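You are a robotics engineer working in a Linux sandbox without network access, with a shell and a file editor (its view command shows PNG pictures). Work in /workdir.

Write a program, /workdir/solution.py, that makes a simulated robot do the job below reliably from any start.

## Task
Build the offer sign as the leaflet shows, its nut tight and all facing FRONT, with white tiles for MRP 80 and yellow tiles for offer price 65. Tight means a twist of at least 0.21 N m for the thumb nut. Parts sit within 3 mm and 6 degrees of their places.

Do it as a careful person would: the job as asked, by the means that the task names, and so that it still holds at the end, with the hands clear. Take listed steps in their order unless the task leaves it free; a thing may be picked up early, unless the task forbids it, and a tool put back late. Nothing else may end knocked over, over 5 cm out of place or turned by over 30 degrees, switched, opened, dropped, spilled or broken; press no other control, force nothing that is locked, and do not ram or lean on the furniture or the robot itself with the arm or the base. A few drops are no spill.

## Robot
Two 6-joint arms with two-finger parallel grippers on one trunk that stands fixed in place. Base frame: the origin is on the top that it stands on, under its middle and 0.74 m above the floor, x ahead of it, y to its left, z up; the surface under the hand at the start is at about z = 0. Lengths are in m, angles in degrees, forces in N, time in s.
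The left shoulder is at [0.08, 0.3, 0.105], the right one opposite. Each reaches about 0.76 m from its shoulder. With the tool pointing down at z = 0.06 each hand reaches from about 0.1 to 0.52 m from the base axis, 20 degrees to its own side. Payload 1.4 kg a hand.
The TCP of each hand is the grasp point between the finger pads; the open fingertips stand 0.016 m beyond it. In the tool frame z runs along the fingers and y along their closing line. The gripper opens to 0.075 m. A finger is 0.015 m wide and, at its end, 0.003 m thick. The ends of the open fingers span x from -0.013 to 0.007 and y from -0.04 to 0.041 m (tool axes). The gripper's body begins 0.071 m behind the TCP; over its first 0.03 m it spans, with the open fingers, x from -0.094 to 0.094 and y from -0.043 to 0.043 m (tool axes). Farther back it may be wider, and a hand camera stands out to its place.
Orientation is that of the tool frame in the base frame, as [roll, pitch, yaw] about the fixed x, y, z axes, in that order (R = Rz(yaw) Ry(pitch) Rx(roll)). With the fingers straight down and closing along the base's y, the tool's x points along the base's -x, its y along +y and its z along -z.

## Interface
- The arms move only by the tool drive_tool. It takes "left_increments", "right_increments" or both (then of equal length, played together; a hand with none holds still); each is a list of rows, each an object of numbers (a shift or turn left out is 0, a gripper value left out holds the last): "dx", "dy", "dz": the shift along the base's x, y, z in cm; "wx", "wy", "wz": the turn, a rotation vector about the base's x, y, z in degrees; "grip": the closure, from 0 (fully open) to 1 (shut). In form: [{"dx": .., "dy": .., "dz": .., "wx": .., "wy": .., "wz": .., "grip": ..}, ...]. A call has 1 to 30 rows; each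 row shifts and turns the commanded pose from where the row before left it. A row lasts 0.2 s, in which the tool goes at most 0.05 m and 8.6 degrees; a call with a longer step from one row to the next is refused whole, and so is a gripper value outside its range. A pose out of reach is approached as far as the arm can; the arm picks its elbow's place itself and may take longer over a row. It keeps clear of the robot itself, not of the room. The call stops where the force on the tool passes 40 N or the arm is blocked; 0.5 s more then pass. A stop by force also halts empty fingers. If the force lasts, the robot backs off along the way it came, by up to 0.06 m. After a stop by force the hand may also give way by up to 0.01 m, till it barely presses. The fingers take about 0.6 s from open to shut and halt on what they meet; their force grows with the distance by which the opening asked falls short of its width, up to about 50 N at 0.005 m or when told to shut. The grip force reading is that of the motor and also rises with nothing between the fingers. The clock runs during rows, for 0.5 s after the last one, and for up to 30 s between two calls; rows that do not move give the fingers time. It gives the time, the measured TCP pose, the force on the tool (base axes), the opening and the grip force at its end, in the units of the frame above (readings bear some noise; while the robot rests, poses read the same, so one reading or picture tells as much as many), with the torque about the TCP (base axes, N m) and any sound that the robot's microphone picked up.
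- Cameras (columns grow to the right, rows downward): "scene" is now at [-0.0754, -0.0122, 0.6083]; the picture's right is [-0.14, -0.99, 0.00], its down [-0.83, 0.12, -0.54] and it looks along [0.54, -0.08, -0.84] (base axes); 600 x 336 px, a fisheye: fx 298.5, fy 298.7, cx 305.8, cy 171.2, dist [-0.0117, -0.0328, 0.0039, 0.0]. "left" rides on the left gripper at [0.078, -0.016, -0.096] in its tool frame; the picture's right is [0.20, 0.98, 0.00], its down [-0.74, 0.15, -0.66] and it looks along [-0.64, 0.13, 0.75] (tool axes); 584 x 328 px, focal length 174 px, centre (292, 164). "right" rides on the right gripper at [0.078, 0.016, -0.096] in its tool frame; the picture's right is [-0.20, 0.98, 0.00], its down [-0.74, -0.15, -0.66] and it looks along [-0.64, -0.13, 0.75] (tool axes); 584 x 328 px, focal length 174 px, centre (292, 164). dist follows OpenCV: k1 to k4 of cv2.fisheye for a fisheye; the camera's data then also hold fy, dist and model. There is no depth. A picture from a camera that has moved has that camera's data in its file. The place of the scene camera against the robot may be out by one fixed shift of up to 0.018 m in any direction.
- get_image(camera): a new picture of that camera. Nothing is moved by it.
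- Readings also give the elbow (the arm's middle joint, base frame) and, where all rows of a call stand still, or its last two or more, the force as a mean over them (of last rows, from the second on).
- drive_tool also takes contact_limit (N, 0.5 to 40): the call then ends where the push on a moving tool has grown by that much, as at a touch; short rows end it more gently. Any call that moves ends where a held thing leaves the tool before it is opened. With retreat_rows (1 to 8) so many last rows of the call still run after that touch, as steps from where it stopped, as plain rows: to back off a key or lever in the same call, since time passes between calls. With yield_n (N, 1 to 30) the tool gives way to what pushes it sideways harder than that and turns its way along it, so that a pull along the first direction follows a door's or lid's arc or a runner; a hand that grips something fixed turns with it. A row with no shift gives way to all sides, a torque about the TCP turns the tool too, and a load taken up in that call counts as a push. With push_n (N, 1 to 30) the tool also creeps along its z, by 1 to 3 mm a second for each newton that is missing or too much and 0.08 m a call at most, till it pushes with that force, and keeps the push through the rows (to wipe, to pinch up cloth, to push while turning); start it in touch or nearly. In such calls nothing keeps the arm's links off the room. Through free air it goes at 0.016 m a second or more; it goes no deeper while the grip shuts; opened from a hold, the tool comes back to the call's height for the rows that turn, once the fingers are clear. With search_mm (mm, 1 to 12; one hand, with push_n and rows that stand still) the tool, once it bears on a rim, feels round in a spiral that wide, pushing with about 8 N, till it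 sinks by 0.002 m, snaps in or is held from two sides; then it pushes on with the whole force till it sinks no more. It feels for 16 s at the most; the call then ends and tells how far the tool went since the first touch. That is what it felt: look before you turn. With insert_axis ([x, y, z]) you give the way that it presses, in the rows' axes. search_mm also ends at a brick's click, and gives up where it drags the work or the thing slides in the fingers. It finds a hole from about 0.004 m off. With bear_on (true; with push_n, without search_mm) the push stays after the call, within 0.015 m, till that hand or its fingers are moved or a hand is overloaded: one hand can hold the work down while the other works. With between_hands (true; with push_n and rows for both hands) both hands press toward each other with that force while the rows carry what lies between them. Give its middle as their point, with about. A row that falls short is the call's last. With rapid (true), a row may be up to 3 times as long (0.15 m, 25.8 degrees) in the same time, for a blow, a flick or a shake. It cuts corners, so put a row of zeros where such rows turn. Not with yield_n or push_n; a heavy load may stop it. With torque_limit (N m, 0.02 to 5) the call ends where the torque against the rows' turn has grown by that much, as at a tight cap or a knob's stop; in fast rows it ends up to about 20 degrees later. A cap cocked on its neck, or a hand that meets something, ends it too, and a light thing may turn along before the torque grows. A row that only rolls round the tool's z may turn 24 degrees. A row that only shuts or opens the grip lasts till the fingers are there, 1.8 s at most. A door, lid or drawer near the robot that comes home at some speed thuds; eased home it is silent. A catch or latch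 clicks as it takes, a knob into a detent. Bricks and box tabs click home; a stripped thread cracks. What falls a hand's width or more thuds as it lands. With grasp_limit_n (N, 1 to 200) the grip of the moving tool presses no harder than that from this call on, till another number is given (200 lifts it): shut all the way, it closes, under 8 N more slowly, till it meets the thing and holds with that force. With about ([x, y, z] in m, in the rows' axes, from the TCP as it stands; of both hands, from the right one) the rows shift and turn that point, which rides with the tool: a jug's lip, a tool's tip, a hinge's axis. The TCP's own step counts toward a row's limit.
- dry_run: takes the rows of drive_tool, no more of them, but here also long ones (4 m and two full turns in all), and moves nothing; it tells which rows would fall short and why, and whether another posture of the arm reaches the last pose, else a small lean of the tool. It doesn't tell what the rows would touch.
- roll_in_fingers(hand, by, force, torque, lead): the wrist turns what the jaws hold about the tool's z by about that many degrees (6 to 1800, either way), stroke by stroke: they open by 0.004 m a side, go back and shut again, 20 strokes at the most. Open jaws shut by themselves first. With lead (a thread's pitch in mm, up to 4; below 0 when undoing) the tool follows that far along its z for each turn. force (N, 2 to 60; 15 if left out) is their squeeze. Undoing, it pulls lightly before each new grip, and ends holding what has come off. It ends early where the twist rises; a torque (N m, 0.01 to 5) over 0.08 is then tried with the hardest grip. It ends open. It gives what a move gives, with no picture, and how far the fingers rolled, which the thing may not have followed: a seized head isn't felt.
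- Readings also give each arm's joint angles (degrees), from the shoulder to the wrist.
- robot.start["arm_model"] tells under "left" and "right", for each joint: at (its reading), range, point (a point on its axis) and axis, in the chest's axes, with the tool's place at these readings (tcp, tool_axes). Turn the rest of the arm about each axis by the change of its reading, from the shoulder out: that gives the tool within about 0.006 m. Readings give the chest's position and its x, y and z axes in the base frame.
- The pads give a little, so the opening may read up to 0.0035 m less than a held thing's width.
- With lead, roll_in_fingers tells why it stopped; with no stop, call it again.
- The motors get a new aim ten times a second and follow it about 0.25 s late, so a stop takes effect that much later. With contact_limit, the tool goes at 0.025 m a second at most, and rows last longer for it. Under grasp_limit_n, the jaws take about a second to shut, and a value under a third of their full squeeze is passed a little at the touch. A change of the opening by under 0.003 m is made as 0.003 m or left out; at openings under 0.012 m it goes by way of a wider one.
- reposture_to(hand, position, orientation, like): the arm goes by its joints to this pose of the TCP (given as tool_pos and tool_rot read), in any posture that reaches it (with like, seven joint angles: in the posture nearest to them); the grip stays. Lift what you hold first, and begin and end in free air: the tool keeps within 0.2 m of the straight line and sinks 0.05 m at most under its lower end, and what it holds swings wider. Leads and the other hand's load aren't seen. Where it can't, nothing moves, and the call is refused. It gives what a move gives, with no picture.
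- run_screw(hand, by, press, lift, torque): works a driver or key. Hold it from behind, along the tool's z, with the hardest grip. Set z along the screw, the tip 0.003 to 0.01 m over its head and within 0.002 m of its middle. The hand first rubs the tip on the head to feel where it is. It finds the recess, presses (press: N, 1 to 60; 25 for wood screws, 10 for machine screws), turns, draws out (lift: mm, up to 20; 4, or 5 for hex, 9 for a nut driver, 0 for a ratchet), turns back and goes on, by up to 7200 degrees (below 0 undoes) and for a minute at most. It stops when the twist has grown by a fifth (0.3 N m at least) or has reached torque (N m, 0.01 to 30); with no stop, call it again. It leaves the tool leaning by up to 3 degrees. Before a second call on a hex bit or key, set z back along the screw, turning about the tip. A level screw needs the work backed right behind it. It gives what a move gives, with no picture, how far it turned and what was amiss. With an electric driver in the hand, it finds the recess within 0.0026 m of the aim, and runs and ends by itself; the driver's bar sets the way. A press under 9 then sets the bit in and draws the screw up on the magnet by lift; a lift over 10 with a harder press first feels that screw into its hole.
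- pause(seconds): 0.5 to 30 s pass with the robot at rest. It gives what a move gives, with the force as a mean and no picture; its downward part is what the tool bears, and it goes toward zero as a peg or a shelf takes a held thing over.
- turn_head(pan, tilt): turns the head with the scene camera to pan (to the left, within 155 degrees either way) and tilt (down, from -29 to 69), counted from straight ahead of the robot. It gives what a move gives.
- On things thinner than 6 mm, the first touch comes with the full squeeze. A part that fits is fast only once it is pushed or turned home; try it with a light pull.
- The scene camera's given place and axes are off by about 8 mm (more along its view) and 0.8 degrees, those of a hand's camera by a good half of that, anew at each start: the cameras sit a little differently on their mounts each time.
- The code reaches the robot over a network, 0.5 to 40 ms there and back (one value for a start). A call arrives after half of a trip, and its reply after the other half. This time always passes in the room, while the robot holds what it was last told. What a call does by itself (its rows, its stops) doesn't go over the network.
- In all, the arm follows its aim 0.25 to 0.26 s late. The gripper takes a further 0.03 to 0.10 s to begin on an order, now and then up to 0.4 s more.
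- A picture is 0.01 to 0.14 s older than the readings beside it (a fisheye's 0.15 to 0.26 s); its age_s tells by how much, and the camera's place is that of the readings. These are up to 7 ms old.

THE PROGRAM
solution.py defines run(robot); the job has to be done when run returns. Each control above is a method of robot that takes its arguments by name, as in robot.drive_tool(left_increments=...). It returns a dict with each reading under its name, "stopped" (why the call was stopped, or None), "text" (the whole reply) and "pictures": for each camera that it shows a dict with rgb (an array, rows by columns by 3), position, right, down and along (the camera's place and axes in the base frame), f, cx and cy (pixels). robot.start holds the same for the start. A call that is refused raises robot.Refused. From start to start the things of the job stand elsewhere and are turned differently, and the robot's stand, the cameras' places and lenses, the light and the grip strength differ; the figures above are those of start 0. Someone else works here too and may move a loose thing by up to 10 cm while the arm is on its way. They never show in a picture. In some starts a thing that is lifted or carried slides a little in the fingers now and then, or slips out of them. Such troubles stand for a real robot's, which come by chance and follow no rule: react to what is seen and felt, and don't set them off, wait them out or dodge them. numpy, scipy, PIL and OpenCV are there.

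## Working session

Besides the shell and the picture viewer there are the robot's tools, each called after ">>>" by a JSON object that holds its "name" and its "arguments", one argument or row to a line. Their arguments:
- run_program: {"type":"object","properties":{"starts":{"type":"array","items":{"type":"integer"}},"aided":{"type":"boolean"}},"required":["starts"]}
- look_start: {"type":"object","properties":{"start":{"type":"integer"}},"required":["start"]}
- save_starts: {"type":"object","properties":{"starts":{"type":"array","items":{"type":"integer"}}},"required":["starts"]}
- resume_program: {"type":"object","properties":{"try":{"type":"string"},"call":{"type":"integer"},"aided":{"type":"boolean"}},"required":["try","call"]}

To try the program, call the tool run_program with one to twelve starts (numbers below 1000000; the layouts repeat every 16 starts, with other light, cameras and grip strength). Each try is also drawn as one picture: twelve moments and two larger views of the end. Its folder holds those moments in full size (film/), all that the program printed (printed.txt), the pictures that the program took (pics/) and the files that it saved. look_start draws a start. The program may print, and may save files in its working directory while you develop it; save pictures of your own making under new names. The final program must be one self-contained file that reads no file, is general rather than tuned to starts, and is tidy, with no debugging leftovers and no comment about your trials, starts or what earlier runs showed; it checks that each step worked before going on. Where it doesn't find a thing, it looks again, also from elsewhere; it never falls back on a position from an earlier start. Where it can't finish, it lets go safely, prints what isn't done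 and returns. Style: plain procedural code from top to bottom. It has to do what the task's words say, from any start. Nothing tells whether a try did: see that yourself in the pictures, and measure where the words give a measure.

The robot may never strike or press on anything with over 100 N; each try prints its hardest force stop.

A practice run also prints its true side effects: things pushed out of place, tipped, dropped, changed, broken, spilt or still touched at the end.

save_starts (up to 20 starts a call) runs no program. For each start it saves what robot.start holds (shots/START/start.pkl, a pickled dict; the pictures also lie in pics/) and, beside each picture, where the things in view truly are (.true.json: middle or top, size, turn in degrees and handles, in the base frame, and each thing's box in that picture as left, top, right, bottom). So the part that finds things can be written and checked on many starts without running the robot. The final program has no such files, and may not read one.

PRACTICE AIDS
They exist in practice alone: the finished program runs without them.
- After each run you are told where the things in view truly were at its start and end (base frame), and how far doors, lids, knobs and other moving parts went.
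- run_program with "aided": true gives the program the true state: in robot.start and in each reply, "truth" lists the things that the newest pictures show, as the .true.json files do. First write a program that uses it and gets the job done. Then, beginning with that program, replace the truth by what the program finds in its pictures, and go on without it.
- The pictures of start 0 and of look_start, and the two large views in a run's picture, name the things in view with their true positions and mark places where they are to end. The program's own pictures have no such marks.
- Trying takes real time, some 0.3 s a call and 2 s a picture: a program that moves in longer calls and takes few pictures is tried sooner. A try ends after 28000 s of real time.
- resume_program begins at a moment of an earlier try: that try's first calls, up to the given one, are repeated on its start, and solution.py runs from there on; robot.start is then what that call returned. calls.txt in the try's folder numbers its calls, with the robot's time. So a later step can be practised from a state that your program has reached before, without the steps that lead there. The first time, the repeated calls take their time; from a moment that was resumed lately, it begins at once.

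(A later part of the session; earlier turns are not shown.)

```bash
cd /workdir/src; cat a_math.py b_arm.py c_parts.py d_hand.py
```

```text
"""Builds the offer sign: foot, column, price rail, thumb nut, four tiles and the header board.

One filter holds the arms' errors, the cameras' mounts and the poses of all parts, and is fed by
fitting edge models of the parts to each picture. Moves are planned against that estimate.
Lengths are in metres and angles in radians; a pose is a 4 x 4 matrix.
"""
from types import SimpleNamespace

import cv2
import numpy as np
from scipy import ndimage
from scipy.spatial import ConvexHull
from scipy.spatial.transform import Rotation

DEG = np.pi / 180
MM = 0.001
X, Y, Z = np.eye(3)


class Setback(Exception):
    """An attempt at a step of the job has failed."""


# ---------------------------------------------------------------- poses

def turn(axis, angle):
    """Pose that turns about base axis 0, 1 or 2; an array of angles gives an array of poses."""
    angle = np.asarray(angle, float)
    i, j = (axis + 1) % 3, (axis + 2) % 3
    pose = np.tile(np.eye(4), angle.shape + (1, 1))
    pose[..., i, i] = pose[..., j, j] = np.cos(angle)
    pose[..., j, i] = np.sin(angle)
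    pose[..., i, j] = -np.sin(angle)
    return pose


def shift(x, y, z):
    pose = np.tile(np.eye(4), np.broadcast(x, y, z).shape + (1, 1))
    pose[..., 0, 3], pose[..., 1, 3], pose[..., 2, 3] = x, y, z
    return pose


def raised(pose, height):
    return shift(0, 0, height) @ pose


def inverse(pose):
    return np.linalg.inv(pose)


def apply(pose, points):
    return np.asarray(points) @ np.swapaxes(pose[..., :3, :3], -1, -2) + (
        pose[..., None, :3, 3] if np.ndim(points) > 1 else pose[..., :3, 3])


def from_twist(twist):
    pose = shift(*twist[:3])
    pose[:3, :3] = Rotation.from_rotvec(twist[3:]).as_matrix()
    return pose


def to_twist(pose):
    return np.r_[pose[:3, 3], Rotation.from_matrix(pose[:3, :3]).as_rotvec()]


def adjoint(pose):
    """Takes a twist given in the pose's own frame into its parent's frame."""
    rotation = pose[:3, :3]
    return np.block([[rotation, np.cross(pose[:3, 3], rotation.T).T], [np.zeros((3, 3)), rotation]])


def yaw_of(pose):
    return np.arctan2(pose[..., 1, 0], pose[..., 0, 0])


def on_table(pose):
    return shift(*pose[:2, 3], 0) @ turn(2, yaw_of(pose))


def wrap(angle):
    return (angle + np.pi) % (2 * np.pi) - np.pi


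def ramp(value, zero, one):
    return np.clip((value - zero) / (one - zero), 0, 1)

from a_math import *
# ---------------------------------------------------------------- arms
# Joints of both arms: azimuth, shoulder, elbow, wrist pitch, wrist lean, roll.

HANDS = ("left", "right")
SIDE = {"left": 1, "right": -1}
OTHER = {"left": "right", "right": "left"}
BASE = {hand: shift(0.06, 0.3 * SIDE[hand], 0.105) for hand in HANDS}
SHOULDER, UPPER_ARM, FOREARM, WRIST = 0.02, 0.264, (0.245, 0.06), 0.074
DOWN = np.diag([-1.0, 1.0, -1.0, 1.0])
TOOL = DOWN @ shift(0.044, 0, 0.1663)
JOINT_LOW = np.array([-120, -50, 12, -80, -70, -117]) * DEG
JOINT_HIGH = np.array([120, 100, 150, 87.3, 70, 117]) * DEG
STICTION = np.array([0.33, 0.8, 0.72, 0.8, 0.52, 0.48]) * DEG

# An arm's errors: base twist, joint offsets, flex under its weight, backlash, play left by the last move.
ARM_SPREAD = np.r_[np.array([10, 4, 2]) * MM, np.array([0.3, 0.4, 0.3, 0.6, 0.6, 0.6, 3, 3, 3]) * DEG,
                   np.array([0, 0.8, 1, 3, 4, 2]) * DEG, [0.08 * DEG] * 6, [0.1 * DEG] * 6]
ARM_MEAN = np.r_[np.zeros(3), np.array([0, -0.7, 0, 0, 0, 0, 0, 0, 0]) * DEG,
                 np.array([0, 0.8, 1, 3.8, 5, 1]) * DEG, np.array([0.14, 0.05, 0.03, 0.05, 0.08, 0.05]) * DEG, np.zeros(6)]
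OFFSET, FLEX, LASH, PLAY = (slice(k, k + 6) for k in (6, 12, 18, 24))


def links(hand, q):
    """Poses of upper arm, forearm, wrist, hand and tool for one row or many rows of joint angles."""
    q = np.moveaxis(q, -1, 0)
    upper = BASE[hand] @ turn(2, q[0]) @ shift(SHOULDER, 0, 0) @ turn(1, q[1])
    fore = upper @ shift(0, 0, UPPER_ARM) @ turn(1, q[2] - np.pi / 2)
    wrist = fore @ shift(FOREARM[0], 0, FOREARM[1]) @ turn(1, q[3] - np.pi / 2)
    stem = wrist @ shift(0, 0, -WRIST) @ turn(0, -q[4])
    return upper, fore, wrist, stem, stem @ turn(2, -q[5]) @ TOOL


def forward(hand, q):
    return links(hand, q)[-1]


def backward(hand, pose):
    """Joint angles for one or many tool poses; NaN where the arm is too short."""
    stem = inverse(BASE[hand]) @ pose @ inverse(TOOL)
    x, y, z = np.moveaxis(stem[..., :3, 3], -1, 0)
    azimuth = np.arctan2(y, x)
    axes = turn(2, -azimuth) @ stem
    pitch = np.arctan2(axes[..., 0, 2], axes[..., 2, 2])
    out, up = np.hypot(x, y) - SHOULDER + WRIST * np.sin(pitch), z + WRIST * np.cos(pitch)
    length = np.hypot(*FOREARM)
    cosine = (out ** 2 + up ** 2 - UPPER_ARM ** 2 - length ** 2) / (2 * UPPER_ARM * length)
    bend = np.arccos(np.where(np.abs(cosine) < 1, cosine, np.nan))
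    shoulder = np.arctan2(out, up) - np.arctan2(length * np.sin(bend), UPPER_ARM + length * np.cos(bend))
    elbow = bend + np.arctan2(FOREARM[1], FOREARM[0])
    return np.stack([azimuth, shoulder, elbow, pitch + np.pi - shoulder - elbow,
                     np.arcsin(np.clip(axes[..., 1, 2], -1, 1)), np.arctan2(-axes[..., 1, 0], axes[..., 1, 1])], -1)


def joint_room(q):
    """Least distance of any joint from its end, negative beyond it."""
    return np.nan_to_num(np.minimum(q - JOINT_LOW, JOINT_HIGH - q).min(-1), nan=-1.0)


def weight_levers(hand, q):
    """Lever arms with which the arm's weight loads each joint."""
    upper, fore, wrist, stem, tool = links(hand, q)
    middle = apply(tool, [-0.03, 0, -0.12])
    levers = [np.zeros(middle.shape[:-1])]
    for link, axis, sign in ((upper, 1, 1), (fore, 1, 1), (wrist, 1, 1), (stem, 0, -1), (stem, 2, -1)):
        levers.append(sign * np.cross(link[..., :3, axis], middle - link[..., :3, 3])[..., 2] * -1)
    forearm = 0.125 * np.cos(q[..., 1] + q[..., 2] - 104 * DEG)
    levers[1] = levers[1] + forearm + 0.16 * np.sin(q[..., 1])
    levers[2] = levers[2] + forearm
    return np.stack(levers, -1)


def base_error(hand, errors):
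    return BASE[hand] @ from_twist(errors[:6]) @ inverse(BASE[hand])


def joint_errors(hand, arm, q):
    errors = arm.errors
    return errors[OFFSET] + errors[FLEX] * weight_levers(hand, q) - errors[LASH] * arm.slack + errors[PLAY]


def true_pose(s, hand, q):
    """Where the tool truly is when the motors read q."""
    arm = s.arms[hand]
    return base_error(hand, arm.errors) @ forward(hand, q + joint_errors(hand, arm, q))


def motor_angles(s, hand, pose):
    """What the motors read when the tool truly is at the pose."""
    arm = s.arms[hand]
    q = backward(hand, inverse(base_error(hand, arm.errors)) @ pose)
    return q - joint_errors(hand, arm, q)


def joint_twists(hand, q):
    """Twist of the tool, in its own frame, for a turn of each joint."""
    upper, fore, wrist, stem, tool = links(hand, q)
    to_tool = inverse(tool)
    joints = ((BASE[hand], 5, 1), (upper, 4, 1), (fore, 4, 1), (wrist, 4, 1), (stem, 3, -1), (stem, 5, -1))
    return np.stack([sign * adjoint(to_tool @ link)[:, axis] for link, axis, sign in joints], 1)

from b_arm import *
# ---------------------------------------------------------------- parts
# Each part stands on z = 0 of its own frame and faces -y. A row of edges holds a point, its
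# tangent, the normals of the faces to its left and right, and their materials.

RED, YELLOW, GREEN, WOOD, DARK, PALE, GREY, METAL, HOLE = range(9)
FOOT_TOP, ROD_TOP = 0.016, 0.136
COLUMN_HEIGHT, RAIL_HEIGHT, NUT_HEIGHT, TILE_HEIGHT, HEADER_HEIGHT = 0.07, 0.034, 0.016, 0.062, 0.13
SLOT_X, LEG_X = (-0.094, -0.052, 0.052, 0.094), 0.126
RACK_TOP, STAND_TOP = 0.022, 0.028
TILES = [f"tile {k}" for k in range(6)]
# What stands in each holder: name, kind and place.
RIDERS = {"stand": [("header", "header", (0, 0, 0.006))],
          "rack": [(name, ("white", "yellow")[k // 3], (0.05 * (k % 3 - 1), 0.07 * (k // 3 - 0.5), 0.006))
                   for k, name in enumerate(TILES)]}


def line(start, end, left, right, materials, count):
    start, end = np.array(start, float), np.array(end, float)
    tangent = (end - start) / np.linalg.norm(end - start)
    return [np.r_[start + (end - start) * t, tangent, left, right, materials]
            for t in np.linspace(0, 1, count + 2)[1:-1]]


def rectangle(x, y, width, depth):
    return np.array([[-1, -1], [1, -1], [1, 1], [-1, 1]]) * [width / 2, depth / 2] + [x, y]


def outline(corners, z, normal, materials, counts, printed=False):
    edges = []
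    for k, (a, b) in enumerate(zip(corners, np.roll(corners, -1, 0))):
        side = normal if printed else np.cross(np.r_[b - a, 0] / np.linalg.norm(b - a), normal)
        edges += line(np.r_[a, z], np.r_[b, z], normal, side, materials, counts[k % 2])
    return edges


def block(x, width, depth, low, high, material, counts, top=True, bottom=True):
    corners, both = rectangle(x, 0, width, depth), (material, material)
    edges = outline(corners, high, Z, both, counts) if top else []
    edges += outline(corners[::-1], low, -Z, both, counts) if bottom else []
    for corner, left, right in zip(corners, (-X, -Y, X, Y), (-Y, X, Y, -X)):
        edges += line(np.r_[corner, low], np.r_[corner, high], left, right, both, counts[2])
    return edges


def ring(centre, radius, normal, outward, materials, count, start=0.0, sweep=2 * np.pi):
    spokes = [np.array([np.cos(a), np.sin(a), 0]) for a in start + (np.arange(count) + 0.5) / count * sweep]
    return [np.r_[centre + radius * u, np.cross(normal, outward * u), normal, outward * u, materials] for u in spokes]


def solid(corners):
    """Convex body round the corners: inside, planes[:, :3] @ p + planes[:, 3] is negative for each plane."""
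    return SimpleNamespace(corners=np.array(corners), planes=np.unique(ConvexHull(corners).equations.round(6), axis=0))


def prism(corners, low, high):
    return solid([[x, y, z] for x, y in corners for z in (low, high)])


def box(x, width, depth, low, high):
    return prism(rectangle(x, 0, width, depth), low, high)


def cylinder(radius, low, high):
    return prism(apply(turn(2, np.arange(16) * np.pi / 8), radius * X)[:, :2], low, high)


def model(edges, solids=(), rods=(), creases=True):
    """Rods are upright cylinders on the part's axis: radius, bottom, top, material, samples."""
    solids = list(solids) + [cylinder(*rod[:3]) for rod in rods]
    return SimpleNamespace(edges=np.array(edges), solids=solids, rods=rods, creases=creases)


def foot_model():
    x, y, radius, dark = 0.0614, 0.0364, 0.0182, (DARK, DARK)
    edges = outline(rectangle(0, -0.038, 0.09, 0.02), FOOT_TOP, Z, (YELLOW, DARK), (14, 6), printed=True)
    for normal, z in ((Z, 0.0155), (-Z, 0.0026)):
        for k, corner in enumerate(((x, y), (-x, y), (-x, -y), (x, -y))):
            edges += ring(np.r_[corner, z], radius, normal, 1, dark, 4, k * np.pi / 2, np.pi / 2)
        for out, half, far, count in ((X, y, x, 10), (-X, y, x, 10), (Y, x, y, 16), (-Y, x, y, 16)):
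            along, middle = np.cross(normal, out) * half, out * (far + radius) + z * Z
            edges += line(middle - along, middle + along, normal, out, dark, count)
    plate = prism(np.vstack([rectangle(0, 0, 0.134, 0.109), rectangle(0, 0, 0.159, 0.084)]), 0.003, 0.0155)
    return model(edges, [plate], [(0.004, FOOT_TOP, ROD_TOP, METAL, 16)], creases=False)


def rail_model():
    edges = block(0, 0.276, 0.028, 0, RAIL_HEIGHT, RED, (40, 5, 5))
    for x in SLOT_X:
        edges += outline(rectangle(x, 0, 0.0376, 0.0136)[::-1], RAIL_HEIGHT, Z, (RED, HOLE), (6, 3))
    for x in (-LEG_X, LEG_X):
        edges += outline(rectangle(x, 0, 0.0136, 0.0136)[::-1], RAIL_HEIGHT, Z, (RED, HOLE), (3, 3))
    edges += ring(RAIL_HEIGHT * Z, 0.0047, Z, -1, (RED, HOLE), 10)
    return model(edges, [box(0, 0.276, 0.028, 0, RAIL_HEIGHT)])


def header_model():
    low, stripe = 0.0708, 0.0765
    edges = block(0, 0.264, 0.008, stripe, HEADER_HEIGHT, GREEN, (40, 2, 9), bottom=False)
    for side in (-1, 1):
        face, along = side * 0.004 * Y, side * X
        edges += line(face - 0.13 * along + stripe * Z, face + 0.13 * along + stripe * Z,
                      side * Y, side * Y, (YELLOW, GREEN), 30)
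        edges += line(face + 0.118 * along + low * Z, face - 0.118 * along + low * Z,
                      side * Y, -Z, (YELLOW, GREEN), 30)
        edges += block(side * LEG_X, 0.012, 0.012, 0.0008, low, GREEN, (3, 3, 14), top=False)
    legs = [box(side * LEG_X, 0.012, 0.012, 0, low) for side in (-1, 1)]
    return model(edges, [box(0, 0.264, 0.008, low, HEADER_HEIGHT)] + legs)


def column_model():
    top = COLUMN_HEIGHT * Z
    edges = ring(top, 0.013, Z, 1, (GREY, METAL), 24) + ring(top, 0.0045, Z, -1, (GREY, HOLE), 14)
    edges += ring(0 * Z, 0.013, -Z, 1, (METAL, METAL), 20)
    return model(edges, rods=[(0.013, 0, COLUMN_HEIGHT, METAL, 14)])


def nut_model():
    top = NUT_HEIGHT * Z
    edges = ring(top, 0.0157, Z, 1, (DARK, DARK), 24) + ring(top, 0.0041, Z, -1, (DARK, HOLE), 10)
    edges += ring(0.004 * Z, 0.0157, -Z, 1, (DARK, DARK), 24)
    return model(edges, rods=[(0.0157, 0.004, NUT_HEIGHT, DARK, 3)])


def block_model(width, depth, height, material, counts, chamfer=0.0):
    return model(block(0, width, depth, chamfer, height, material, counts), [box(0, width, depth, 0, height)])


MODELS = {
    "foot": foot_model(), "rail": rail_model(), "header": header_model(),
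    "column": column_model(), "nut": nut_model(),
    "white": block_model(0.036, 0.012, TILE_HEIGHT, PALE, (7, 3, 12), 0.003),
    "yellow": block_model(0.036, 0.012, TILE_HEIGHT, YELLOW, (7, 3, 12), 0.003),
    "rack": block_model(0.165, 0.115, RACK_TOP, WOOD, (20, 14, 4)),
    "stand": block_model(0.3, 0.04, STAND_TOP, WOOD, (30, 6, 4)),
}



def filled_rack():
    tiles = [(MODELS[kind], place) for _, kind, place in RIDERS["rack"]]
    return model(np.vstack([MODELS["rack"].edges] + [tile.edges + np.r_[place, np.zeros(11)] for tile, place in tiles]),
                 MODELS["rack"].solids + [solid(tile.solids[0].corners + place) for tile, place in tiles])


def filled_stand():
    """The header may lean either way, so it only counts for what it may hide."""
    legs = [box(side * LEG_X, 0.016, 0.02, STAND_TOP, 0.08) for side in (-1, 1)]
    return model(MODELS["stand"].edges, MODELS["stand"].solids + legs + [box(0, 0.27, 0.024, 0.072, 0.14)])


AS_FOUND = {**MODELS, "rack": filled_rack(), "stand": filled_stand()}
from c_parts import *
# ---------------------------------------------------------------- the robot's own shape

OPEN = 0.075
# A finger is a tapering plate; its corners are given in the tool's frame with its pad on y = 0.
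FINGER_OUTER = np.array([[6.85, 3, 11], [7.36, 6.98, -13.2], [7.48, 22.6, -51]]) * MM
FINGER_FAR = np.array([[-5.69, -0.56, 13.9], [-52.4, 2.06, -39]]) * MM
FINGER_TIP = np.array([[7, 0, 16], [7, 3, 16], [-7, 0, 16], [-7, 3, 16]]) * MM
FINGER_WAIST = np.array([[7.5, 0, -13], [7.5, 7, -13], [-31, 0, -13], [-31, 7, -13]]) * MM
FINGER_ROOT = np.array([[9, 0, -68], [9, 29, -68], [-80, 0, -68], [-80, 29, -68]]) * MM
BODY = solid([[x, y, z] for x in (-0.094, 0.008) for y in (-0.05, 0.05) for z in (-0.066, -0.1)])
LINK_SOLIDS = ([box(0, 0.075, 0.085, -0.045, 0.3)], [box(0.125, 0.31, 0.07, 0.0, 0.095)],
               [box(0, 0.07, 0.07, -0.07, 0.035), box(0.027, 0.122, 0.066, -0.107, -0.04)],
               [cylinder(0.034, -0.07, 0.02)])
MOUNTINGS = [("pole", np.eye(4), [cylinder(0.056, 0, 0.05)]), ("scene camera", np.eye(4), [box(-0.005, 0.07, 0.07, 0, 0.5)])]
MOUNTINGS += [("base", BASE[hand], [cylinder(0.06, -0.105, 0), box(0, 0.08, 0.21, -0.105, -0.095)]) for hand in HANDS]


def camera_solids(hand):
    """The hand's camera and the stalk that it sits on."""
    middle = np.array([0.083, -0.017 * SIDE[hand], -0.102])
    cube = np.array([[x, y, z] for x in (-1, 1) for y in (-1, 1) for z in (-1, 1)])
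    return [solid(middle + 0.02 * cube), solid(np.vstack([middle + 0.007 * cube, [-0.02, 0, -0.125] + 0.007 * cube]))]


def finger_model(side):
    """The finger on that side of the tool's y, with the edges that the hand's own camera sees."""
    flip, dark, edges = np.array([1, side, 1]), (DARK, DARK), []
    for a, b, left, right, count in ((FINGER_OUTER[1], FINGER_OUTER[0], X, Y + 0.2 * Z, 8),
                                     (FINGER_OUTER[2], FINGER_OUTER[1], X, Y + 0.4 * Z, 16),
                                     (FINGER_FAR[0], FINGER_FAR[1], -Y, Z - X, 20)):
        start, end = (a, b)[::side]
        edges += line(start * flip, end * flip, left * flip, right * flip, dark, count)
    halves = ((FINGER_TIP, FINGER_WAIST), (FINGER_WAIST, FINGER_ROOT))
    return model(edges, [solid(np.vstack(half) * flip) for half in halves], creases=False)


FINGERS = {side: finger_model(side) for side in (-1, 1)}
CAMERA_SOLIDS = {hand: camera_solids(hand) for hand in HANDS}
```

```bash
cd /workdir/src; cat e_pic.py f_filter.py g_fit.py
```

```text
from d_hand import *
# ---------------------------------------------------------------- pictures

EDGE_BIAS = 0.2  # pixels by which blur moves an edge toward its darker side


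def project(pic, points):
    """Pixels of points given in the camera's frame."""
    x, y, z = np.moveaxis(points, -1, 0)
    if pic.dist is None:
        scale = 1 / np.maximum(z, MM)
    else:
        radius = np.hypot(x, y) + 1e-12
        angle = np.arctan2(radius, z)
        scale = angle * np.polyval(pic.dist, angle ** 2) / radius
    return np.stack([x * scale, y * scale], -1) * pic.focal + pic.centre


def sight_lines(pic, pixels):
    """Directions, in the camera's frame, in which the pixels look."""
    flat = (pixels - pic.centre) / pic.focal
    if pic.dist is None:
        return np.concatenate([flat, np.ones_like(flat[..., :1])], -1)
    angle = radius = np.linalg.norm(flat, axis=-1, keepdims=True) + 1e-12
    for _ in range(8):
        angle = radius / np.polyval(pic.dist, angle ** 2)
    return np.concatenate([flat * np.sin(angle) / radius, np.cos(angle)], -1)


def sample(image, pixels):
    pixels = pixels.astype(np.float32)
    return cv2.remap(image, pixels[..., 0], pixels[..., 1], cv2.INTER_LINEAR, borderMode=cv2.BORDER_REPLICATE)


def in_frame(pic, points, margin=3):
    pixels = project(pic, points)
    return (points[..., 2] > 0.02) & (pixels > margin).all(-1) & (pixels < pic.size - 1 - margin).all(-1)


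def table_colour(pic, eye):
    """Colour of the bare table top, or None where too little of it shows."""
    rows, columns = np.mgrid[2:pic.size[1]:5, 2:pic.size[0]:5]
    lines = sight_lines(pic, np.stack([columns, rows], -1)) @ eye[:3, :3].T
    spots = eye[:3, 3] - lines * eye[2, 3] / np.minimum(lines[..., 2:], -0.001)
    colours = pic.rgb[rows, columns]
    bright = colours.max(-1)
    bare = (np.abs(spots[..., :2] - [0.26, 0]) < [0.26, 0.42]).all(-1) & (bright > 80) & (colours.min(-1) > 0.68 * bright)
    return np.median(colours[bare], 0) if bare.sum() > 150 else None


def material_maps(colours):
    """Likeness to each material of colours that are given relative to the table top's."""
    r, g, b = np.moveaxis(colours, -1, 0)
    top = colours.max(-1)
    r_g, g_b, r_b = (r - g) / (top + 0.06), (g - b) / (top + 0.06), (r - b) / (top + 0.06)
    maps = np.ones(top.shape + (8,), np.float32)
    maps[..., RED] = ramp(r_g, 0.22, 0.42) * ramp(g_b, 0.17, 0.08)
    maps[..., YELLOW] = ramp(np.minimum(r_b, g_b), 0.35, 0.55) * ramp(r_g, 0.2, 0.1) * ramp(top, 0.25, 0.4)
    maps[..., GREEN] = ramp(-r_g, 0.03, 0.11) * ramp(g_b, 0.05, 0.15) * ramp(top, 0.85, 0.65)
    maps[..., WOOD] = ramp(r_b, 0.12, 0.25) * ramp(r_g, 0.05, 0.12) * ramp(r_g, 0.45, 0.35) * ramp(g_b, 0.03, 0.08)
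    maps[..., DARK] = ramp(top, 0.72, 0.48) * ramp(np.maximum(r_b, g_b), 0.2, 0.08)
    maps[..., GREY] = ramp(np.maximum(r_b, g_b), 0.02, -0.08) * ramp(top, 0.12, 0.25)
    maps[..., PALE] = maps[..., GREY] * ramp(top, 0.45, 0.7)
    return maps


def facing_edges(part, eye):
    """The part's edges that face an eye in its frame: point, tangent, material on the left and on the right.

    The right material is -1 on the part's outline, where something else lies behind the edge.
    """
    edges = part.edges
    view = eye - edges[:, :3]
    view /= np.linalg.norm(view, axis=1, keepdims=True)
    left, right = (edges[:, 6:9] * view).sum(1), (edges[:, 9:12] * view).sum(1)
    left_seen, right_seen, rim = left > 0.02, right > 0.02, edges[:, 13] == HOLE
    crease = (np.minimum(left, right) > 0.1) & (part.creases | (edges[:, 12] != edges[:, 13]))
    keep = np.where(rim, left > 0.15, (left_seen != right_seen) | crease)
    rows = [np.c_[edges[:, :3], edges[:, 3:6] * np.where(left_seen, 1, -1)[:, None],
                  np.where(left_seen, edges[:, 12], edges[:, 13]), np.where(crease | rim, edges[:, 13], -1)][keep]]
    distance = np.hypot(eye[0], eye[1])
    for radius, low, high, material, count in part.rods:
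        for side in (-1, 1) if distance > 1.2 * radius else ():
            angle = np.arctan2(eye[1], eye[0]) + side * np.arccos(radius / distance)
            rows += [[radius * np.cos(angle), radius * np.sin(angle), z, 0, 0, side, material, -1]
                     for z in np.linspace(low, high, count + 2)[1:-1]]
    return np.vstack(rows)


def hides(solids, eye, points, grow):
    """Which of the points the solids hide from the eye, all in one frame; eyes and points broadcast."""
    hidden = False
    for planes in (body.planes for body in solids):
        rate = (points - eye) @ planes[:, :3].T + 1e-12
        crossing = (grow - planes[:, 3] - eye @ planes[:, :3].T) / rate
        enter, leave = np.where(rate < 0, crossing, 0).max(-1), np.where(rate > 0, crossing, 1).min(-1)
        hidden = hidden | (np.maximum(enter, 0) < np.minimum(leave, 1))
    return hidden


def find_edges(pic, edges, spread):
    """Looks along each edge sample's normal for the step that suits its materials: offset and trust."""
    reach = int(5 * max(0.8, spread.max())) + 5
    steps = np.arange(-reach, reach + 1) * 0.5
    at = edges.pixel[:, None] + steps[:, None] * edges.normal[:, None]
    along = edges.normal[:, None, ::-1] * [1, -1]
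    colours = sum(sample(pic.rgb, at + k * along) for k in (-1, 0, 1)) / 3
    maps = np.concatenate([sample(pic.maps[..., :4], at), sample(pic.maps[..., 4:], at)], -1)
    each = np.arange(len(at))
    left, right = maps[each, :, edges.left], maps[each, :, np.minimum(edges.right, METAL)]
    change = colours[:, 6:-4] - colours[:, 4:-6]
    strength = np.linalg.norm(change, axis=2)
    beyond = np.select(
        [edges.right[:, None] == HOLE, edges.right[:, None] >= 0, edges.left[:, None] >= GREY],
        [change[..., 0] < 0, np.maximum(right[:, 9:-1], right[:, 8:-2]), 1.0],
        1 - 0.85 * np.minimum(left[:, 9:-1], left[:, 8:-2]))
    trust = np.maximum(left[:, 1:-9], left[:, 2:-8]) * beyond * strength / (strength + 14)
    trust[:, 1:-1] *= (strength[:, 1:-1] >= strength[:, :-2]) & (strength[:, 1:-1] > strength[:, 2:])
    trust[:, [0, -1]] = 0
    strongest = cv2.dilate(strength, np.ones((1, 9), np.uint8)) + 1e-6
    rank = trust * (strength / strongest) ** 2 * np.exp(-0.5 * (steps[5:-5] / spread[:, None]) ** 2)
    best = np.clip(rank.argmax(1), 1, rank.shape[1] - 2)
    a, b, c = (strength[each, best + k] for k in (-1, 0, 1))
    offset = steps[5:-5][best] + 0.25 * np.clip((a - c) / np.minimum(a - 2 * b + c, -1e-6), -1, 1)
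    offset += EDGE_BIAS * np.sign(change[each, best].sum(1))
    return offset, trust[each, best] * (rank[each, best] > 0.01)

from e_pic import *
# ---------------------------------------------------------------- the estimate
# Each thing has a pose on a parent (the table, a hand or another thing) and six states: a twist in its own frame.

PARTS = ["foot", "rail", "rack", "stand", "header", "nut", "column"] + TILES
CAMERAS = ["scene camera", "left camera", "right camera"]
STATES = 2 * len(ARM_SPREAD) + 6 * len(PARTS + CAMERAS)


def spread_of(x, y, z, roll, pitch, yaw):
    """Standard deviations of a twist, from millimetres and degrees."""
    return np.array([x * MM, y * MM, z * MM, roll * DEG, pitch * DEG, yaw * DEG])


def read_pose(reading, hand):
    pose = shift(*reading[hand + "_tool_pos"])
    pose[:3, :3] = Rotation.from_euler("xyz", reading[hand + "_tool_rot"], degrees=True).as_matrix()
    return pose


def given_eye(picture):
    pose = shift(*picture["position"])
    pose[:3, :3] = Rotation.from_matrix(np.c_[picture["right"], picture["down"], picture["along"]]).as_matrix()
    return pose


def new_state(robot):
    s = SimpleNamespace(robot=robot, reading=robot.start, arms={}, things={}, cov=np.zeros((STATES, STATES)),
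                        random=np.random.default_rng(0), table={}, heights=0, clutter=None, last_seen={},
                        site=None, origin=None, rail_checked=False)
    for k, hand in enumerate(HANDS):
        pose, at = read_pose(robot.start, hand), slice(k * len(ARM_SPREAD), (k + 1) * len(ARM_SPREAD))
        q = backward(hand, pose)
        s.arms[hand] = SimpleNamespace(at=at, errors=ARM_MEAN.copy(), q=q, aim=q, slack=np.zeros(6),
                                       sticks=np.array([-STICTION, STICTION]),
                                       width=robot.start[hand + "_width"])
        s.cov[at, at] = np.diag(ARM_SPREAD ** 2)
        mount = inverse(pose) @ given_eye(robot.start["pictures"][hand])
        enter(s, hand + " camera", hand, mount, spread_of(5, 5, 5, 0.45, 0.45, 0.45))
    return s


def enter(s, name, parent, pose, spread, kind=None):
    """Puts a thing into the estimate and forgets what was known of it."""
    first = 2 * len(ARM_SPREAD) + 6 * (PARTS + CAMERAS).index(name)
    at = slice(first, first + 6)
    s.things[name] = SimpleNamespace(at=at, parent=parent, pose=pose, model=MODELS.get(kind or name), kind=kind or name)
    s.cov[at], s.cov[:, at] = 0, 0
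    s.cov[at, at] = np.diag(spread ** 2)


def loosen(s, name, spread, frame=np.eye(4)):
    """Allows for a small unseen move of a thing, in a frame that is given in its own."""
    root = adjoint(frame) * spread
    s.cov[s.things[name].at, s.things[name].at] += root @ root.T


def turn_round(s, name):
    """Takes the other side of a part for its front."""
    thing, signs = s.things[name], np.array([-1, -1, 1, -1, -1, 1])
    thing.pose = thing.pose @ turn(2, np.pi)
    s.cov[thing.at] *= signs[:, None]
    s.cov[:, thing.at] *= signs


def forget(s, name):
    s.last_seen[name] = pose_of(s, name)
    del s.things[name]


def parent_of(s, name):
    return s.things[name].parent if name in s.things else None


def held_by(s, hand):
    return next((name for name in PARTS if parent_of(s, name) == hand), None)


def riders_of(s, parent):
    """The parts that move with a hand or a part."""
    direct = [name for name in PARTS if parent_of(s, name) == parent]
    return direct + [name for rider in direct for name in riders_of(s, rider)]


def pose_of(s, name):
    if name in HANDS:
        return true_pose(s, name, s.arms[name].q)
    return np.eye(4) if name == "table" else pose_of(s, s.things[name].parent) @ s.things[name].pose


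def slope_of(s, name):
    """Twist of a hand or thing, in its own frame, for a change of each state."""
    slope = np.zeros((6, STATES))
    if name in HANDS:
        arm = s.arms[name]
        q = arm.q + joint_errors(name, arm, arm.q)
        twists = joint_twists(name, q)
        slope[:, arm.at] = np.hstack([adjoint(inverse(forward(name, q)) @ BASE[name]), twists,
                                      twists * weight_levers(name, arm.q), -twists * arm.slack, twists])
    elif name != "table":
        thing = s.things[name]
        slope = adjoint(inverse(thing.pose)) @ slope_of(s, thing.parent)
        slope[:, thing.at] += np.eye(6)
    return slope


def relative(s, name, seen_from):
    """Pose of one thing in another's frame, and its slope."""
    pose = inverse(pose_of(s, seen_from)) @ pose_of(s, name)
    return pose, slope_of(s, name) - adjoint(inverse(pose)) @ slope_of(s, seen_from)


def hand_over(s, name, parent):
    """Lets a thing ride on another parent from now on, where it is."""
    thing = s.things[name]
    pose, slope = relative(s, name, parent)
    change = np.eye(STATES)
    change[thing.at] = slope
    s.cov = change @ s.cov @ change.T
    thing.pose, thing.parent = pose, parent


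def nudge(s, change):
    for arm in s.arms.values():
        arm.errors = arm.errors + change[arm.at]
    for thing in s.things.values():
        thing.pose = thing.pose @ from_twist(change[thing.at])


def observe(s, name, seen_from, pose, weight, offset=np.eye(4)):
    """Takes in that a frame on the thing has this pose in another's frame, with the given information matrix."""
    values, vectors = np.linalg.eigh((weight + weight.T) / 2)
    root, total = (vectors * np.sqrt(np.maximum(values, 0))).T, np.zeros(STATES)
    for _ in range(2):
        now, slope = relative(s, name, seen_from)
        slope = root @ adjoint(inverse(offset)) @ slope
        gain = s.cov @ slope.T @ np.linalg.inv(slope @ s.cov @ slope.T + np.eye(6))
        change = gain @ (root @ to_twist(inverse(now @ offset) @ pose) + slope @ total) - total
        nudge(s, change)
        total += change
    s.cov -= gain @ slope @ s.cov
    s.cov = (s.cov + s.cov.T) / 2


def allow_for_move(s, hand, size):
    """After a move the joints' play is another one, and their offsets are known a little less well."""
    arm = s.arms[hand]
    play, offsets = (np.arange(STATES)[arm.at][which] for which in (PLAY, OFFSET))
    arm.errors[PLAY] = 0
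    s.cov[play], s.cov[:, play] = 0, 0
    s.cov[play, play] = (0.07 * DEG) ** 2
    s.cov[offsets, offsets] += (0.1 * DEG) ** 2 * size


def finger_offset(s, hand, side):
    return shift(0, side * s.arms[hand].width / 2, 0)


def hand_bodies(s, hand):
    """Name, pose and solids of each piece of an arm."""
    arm, tool = s.arms[hand], pose_of(s, hand)
    poses = base_error(hand, arm.errors) @ np.array(links(hand, arm.q + joint_errors(hand, arm, arm.q)))
    bodies = [(hand + " link", pose, solids) for pose, solids in zip(poses, LINK_SOLIDS)]
    bodies += [(f"{hand} finger {side}", tool @ finger_offset(s, hand, side), FINGERS[side].solids) for side in FINGERS]
    return bodies + [(hand + " body", tool, [BODY]), (hand + " camera", tool, CAMERA_SOLIDS[hand])]


def all_bodies(s):
    parts = [(name, pose_of(s, name), s.things[name].model.solids) for name in PARTS if name in s.things]
    return parts + hand_bodies(s, "left") + hand_bodies(s, "right") + MOUNTINGS
from f_filter import *
# ---------------------------------------------------------------- fitting the parts to a picture

PIXEL_NOISE = 0.9
FIT_SLACK = spread_of(0.12, 0.12, 0.12, 0.06, 0.06, 0.06)  # what a close picture can't tell, however many edges it has


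def prepare(s, camera, picture):
    """A picture with its lens data and material maps."""
    rgb = picture["rgb"].astype(np.float32)
    pic = SimpleNamespace(camera=camera + " camera", rgb=rgb, size=np.array(rgb.shape[1::-1]), slopes={},
                          focal=np.array([picture["f"], picture.get("fy", picture["f"])]),
                          centre=np.array([picture["cx"], picture["cy"]]) - 0.5,
                          dist=np.r_[picture["dist"][::-1], 1] if picture.get("model") == "fisheye" else None)
    colour = table_colour(pic, pose_of(s, pic.camera))
    if colour is not None:
        s.table[camera] = colour
    pic.table = s.table.get(camera, np.full(3, np.percentile(rgb, 70))).astype(np.float32)
    pic.maps = material_maps(cv2.GaussianBlur(rgb, (0, 0), 0.6) / pic.table)
    return pic


def unhidden(pic, bodies, name, eye, points):
    """Which points, given in the camera's frame, lie in the picture with nothing before them."""
    keep = in_frame(pic, points)
    for other, pose, solids in bodies:
        if other != pic.camera and keep.any():
            local = inverse(pose) @ eye
            grow = -0.4 * MM if other == name else 0.8 * MM
            keep[keep] = ~hides(solids, local[:3, 3], apply(local, points[keep]), grow)
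    return keep


def visible_rows(pic, bodies, name, part, eye, view):
    """The edges of a part that show when it has the pose `view` in the camera's frame."""
    rows = facing_edges(part, inverse(view)[:3, 3])
    bodies = [body for body in bodies if body[0] != name] + [(name, eye @ view, part.solids)]
    rows = rows[unhidden(pic, bodies, name, eye, apply(view, rows[:, :3]))]
    sight = rows[:, :3] - inverse(view)[:3, 3]
    return rows[np.linalg.norm(np.cross(sight, rows[:, 3:6]), axis=1) > 0.3 * np.linalg.norm(sight, axis=1)]


def edge_image(pic, rows, view):
    """Pixels and normals of the edge samples, and how the pixels move with a twist of the part."""
    pixel = project(pic, apply(view, rows[:, :3]))
    moves = np.stack([project(pic, apply(view, rows[:, :3] + 1e-6 * axis)) - pixel for axis in np.eye(3)], -1) / 1e-6
    tangent = np.einsum("nij,nj->ni", moves, rows[:, 3:6])
    normal = tangent[:, ::-1] * [-1, 1] / np.linalg.norm(tangent, axis=1, keepdims=True)
    motion = np.concatenate([moves, np.cross(rows[:, None, :3], moves)], -1)
    left, right = rows[:, 6].astype(int), rows[:, 7].astype(int)
    return SimpleNamespace(pixel=pixel, normal=normal, motion=motion, slope=np.einsum("ni,nij->nj", normal, motion),
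                           left=left, right=right, border=(left < METAL) & (left != right) & (right != HOLE))


def material_slopes(pic, blur):
    if blur not in pic.slopes:
        maps = cv2.GaussianBlur(pic.maps[..., :METAL], (0, 0), blur)
        pic.slopes[blur] = np.stack(np.gradient(maps, axis=(1, 0)), -1) * blur * 2.5
    return pic.slopes[blur]


def rough_twist(pic, edges, cov):
    """Random search, within the covariance, for the twist that lays the outline on its material's border."""
    values, vectors = np.linalg.eigh(cov)
    root, use = vectors * np.sqrt(np.maximum(values, 0)), edges.border
    motion, random = edges.motion[use] @ root, np.random.default_rng(0)
    best, scale, reach = np.zeros(6), 1.0, np.sqrt((motion ** 2).sum() / use.sum())
    while reach * scale > 1:
        tries = best + scale * np.vstack([np.zeros(6), random.normal(size=(1500, 6))])
        pixels = np.rint(edges.pixel[use] + np.einsum("nij,kj->kni", motion, tries)).astype(int)
        columns, rows = np.moveaxis(np.clip(pixels, 0, pic.size - 1), -1, 0)
        slopes = material_slopes(pic, int(np.clip(0.6 * reach * scale + 0.5, 1, 4)))[rows, columns, edges.left[use]]
        score = -np.minimum((slopes * edges.normal[use]).sum(-1), 0.2).mean(1)
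        best, scale = tries[np.argmax(score - 0.008 * (tries ** 2).sum(1))], 0.4 * scale
    return root @ best


def distinctness(edges):
    """How much each edge sample counts: less where they crowd, and little beside a band too thin to show its colour."""
    gaps = edges.pixel[:, None] - edges.pixel
    distance, across = np.linalg.norm(gaps, axis=2), np.abs(np.einsum("nmi,ni->nm", gaps, edges.normal))
    thin = (np.abs(edges.normal @ edges.normal.T) > 0.97) & (across > 0.4) & (across < 2.5) & (distance < 6)
    return np.where(thin.any(1), 0.25, 1) / np.maximum((distance < 2).sum(1) / 2, 1)


def fit_part(pic, bodies, name, part, eye, view, cov):
    """Fits a part's edges, starting from its expected pose in the camera's frame; None if too little shows."""
    rows = visible_rows(pic, bodies, name, part, eye, view)
    edges = edge_image(pic, rows, view)
    coloured = edges.border.sum() >= 10
    if not coloured and (edges.left == METAL).sum() < 20:
        return None
    slack = np.diag(FIT_SLACK ** 2) * max(1, np.linalg.norm(view[:3, 3]) / 0.15) ** 3
    prior = np.linalg.inv(cov + slack)
    twist, widest = rough_twist(pic, edges, cov) if coloured else np.zeros(6), 3.0
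    for step in range(6):
        fitted = view @ from_twist(twist)
        if step in (0, 3):
            rows = visible_rows(pic, bodies, name, part, eye, fitted)
            if len(rows) < 10:
                return None
        edges = edge_image(pic, rows, fitted)
        spread = np.clip(np.sqrt(np.einsum("ni,ij,nj->n", edges.slope, cov, edges.slope)), 0.9, max(widest, 0.9))
        offset, trust = find_edges(pic, edges, spread)
        change = np.zeros(6)
        for _ in range(3):
            weights = trust / (1 + ((offset - edges.slope @ change) / (0.6 * spread)) ** 2) ** 2 / PIXEL_NOISE ** 2
            weight = edges.slope.T @ (edges.slope * weights[:, None])
            pull = edges.slope.T @ (weights * offset)
            change = np.linalg.solve(weight + prior, pull - prior @ twist)
        twist, widest = twist + change, 0.7 * widest
    found = (trust > 0.2) & (np.abs(offset - edges.slope @ change) < 1)
    counted = (edges.border if coloured else edges.left == METAL) * distinctness(edges)
    measured = np.linalg.solve(weight + 1e-3 * prior, pull + 1e-3 * prior @ change)
    return SimpleNamespace(
        view=fitted @ from_twist(change), measured=fitted @ from_twist(measured), edges=edges, found=found,
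        weight=weight @ np.linalg.inv(np.eye(6) + slack @ weight),
        share=found @ counted / max(counted.sum(), 5), surprise=twist @ prior @ twist,
        lengthwise=np.average(found, weights=edges.slope[:, 0] ** 2 + 1e-9))


def fits_well(fit):
    return fit is not None and fit.share > 0.45 and fit.surprise < 45


def fit_into_estimate(s, pic, name, label, part, offset=np.eye(4)):
    """Fits a part that rides on `name` and, if it fits, takes it into the estimate."""
    view, slope = relative(s, name, pic.camera)
    slope = adjoint(inverse(offset)) @ slope
    fit = fit_part(pic, all_bodies(s), label, part, pose_of(s, pic.camera), view @ offset, slope @ s.cov @ slope.T)
    if fits_well(fit):
        weight = fit.weight
        if name in HANDS:
            weight = weight @ np.linalg.inv(np.eye(6) + np.diag(spread_of(0.4, 0.25, 0.6, 0.3, 0.3, 0.3) ** 2) @ weight)
        observe(s, name, pic.camera, fit.measured, weight, offset)
    return fit


def fit_fingers(s, pic, hand):
    """The open fingers in the hand's own picture tell how the camera sits on it."""
    for side, finger in FINGERS.items():
        fit_into_estimate(s, pic, hand, f"{hand} finger {side}", finger, finger_offset(s, hand, side))


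def fit_picture(s, pic, names=PARTS):
    """Takes all parts that show into the estimate; gives the fit of each, None where it doesn't show."""
    fits = {}
    for again in (False, True):
        for name in names:
            if name in s.things and not (again and (fits[name] is None or fits_well(fits[name]))):
                fits[name] = fit_into_estimate(s, pic, name, name, s.things[name].model)
    return fits
```

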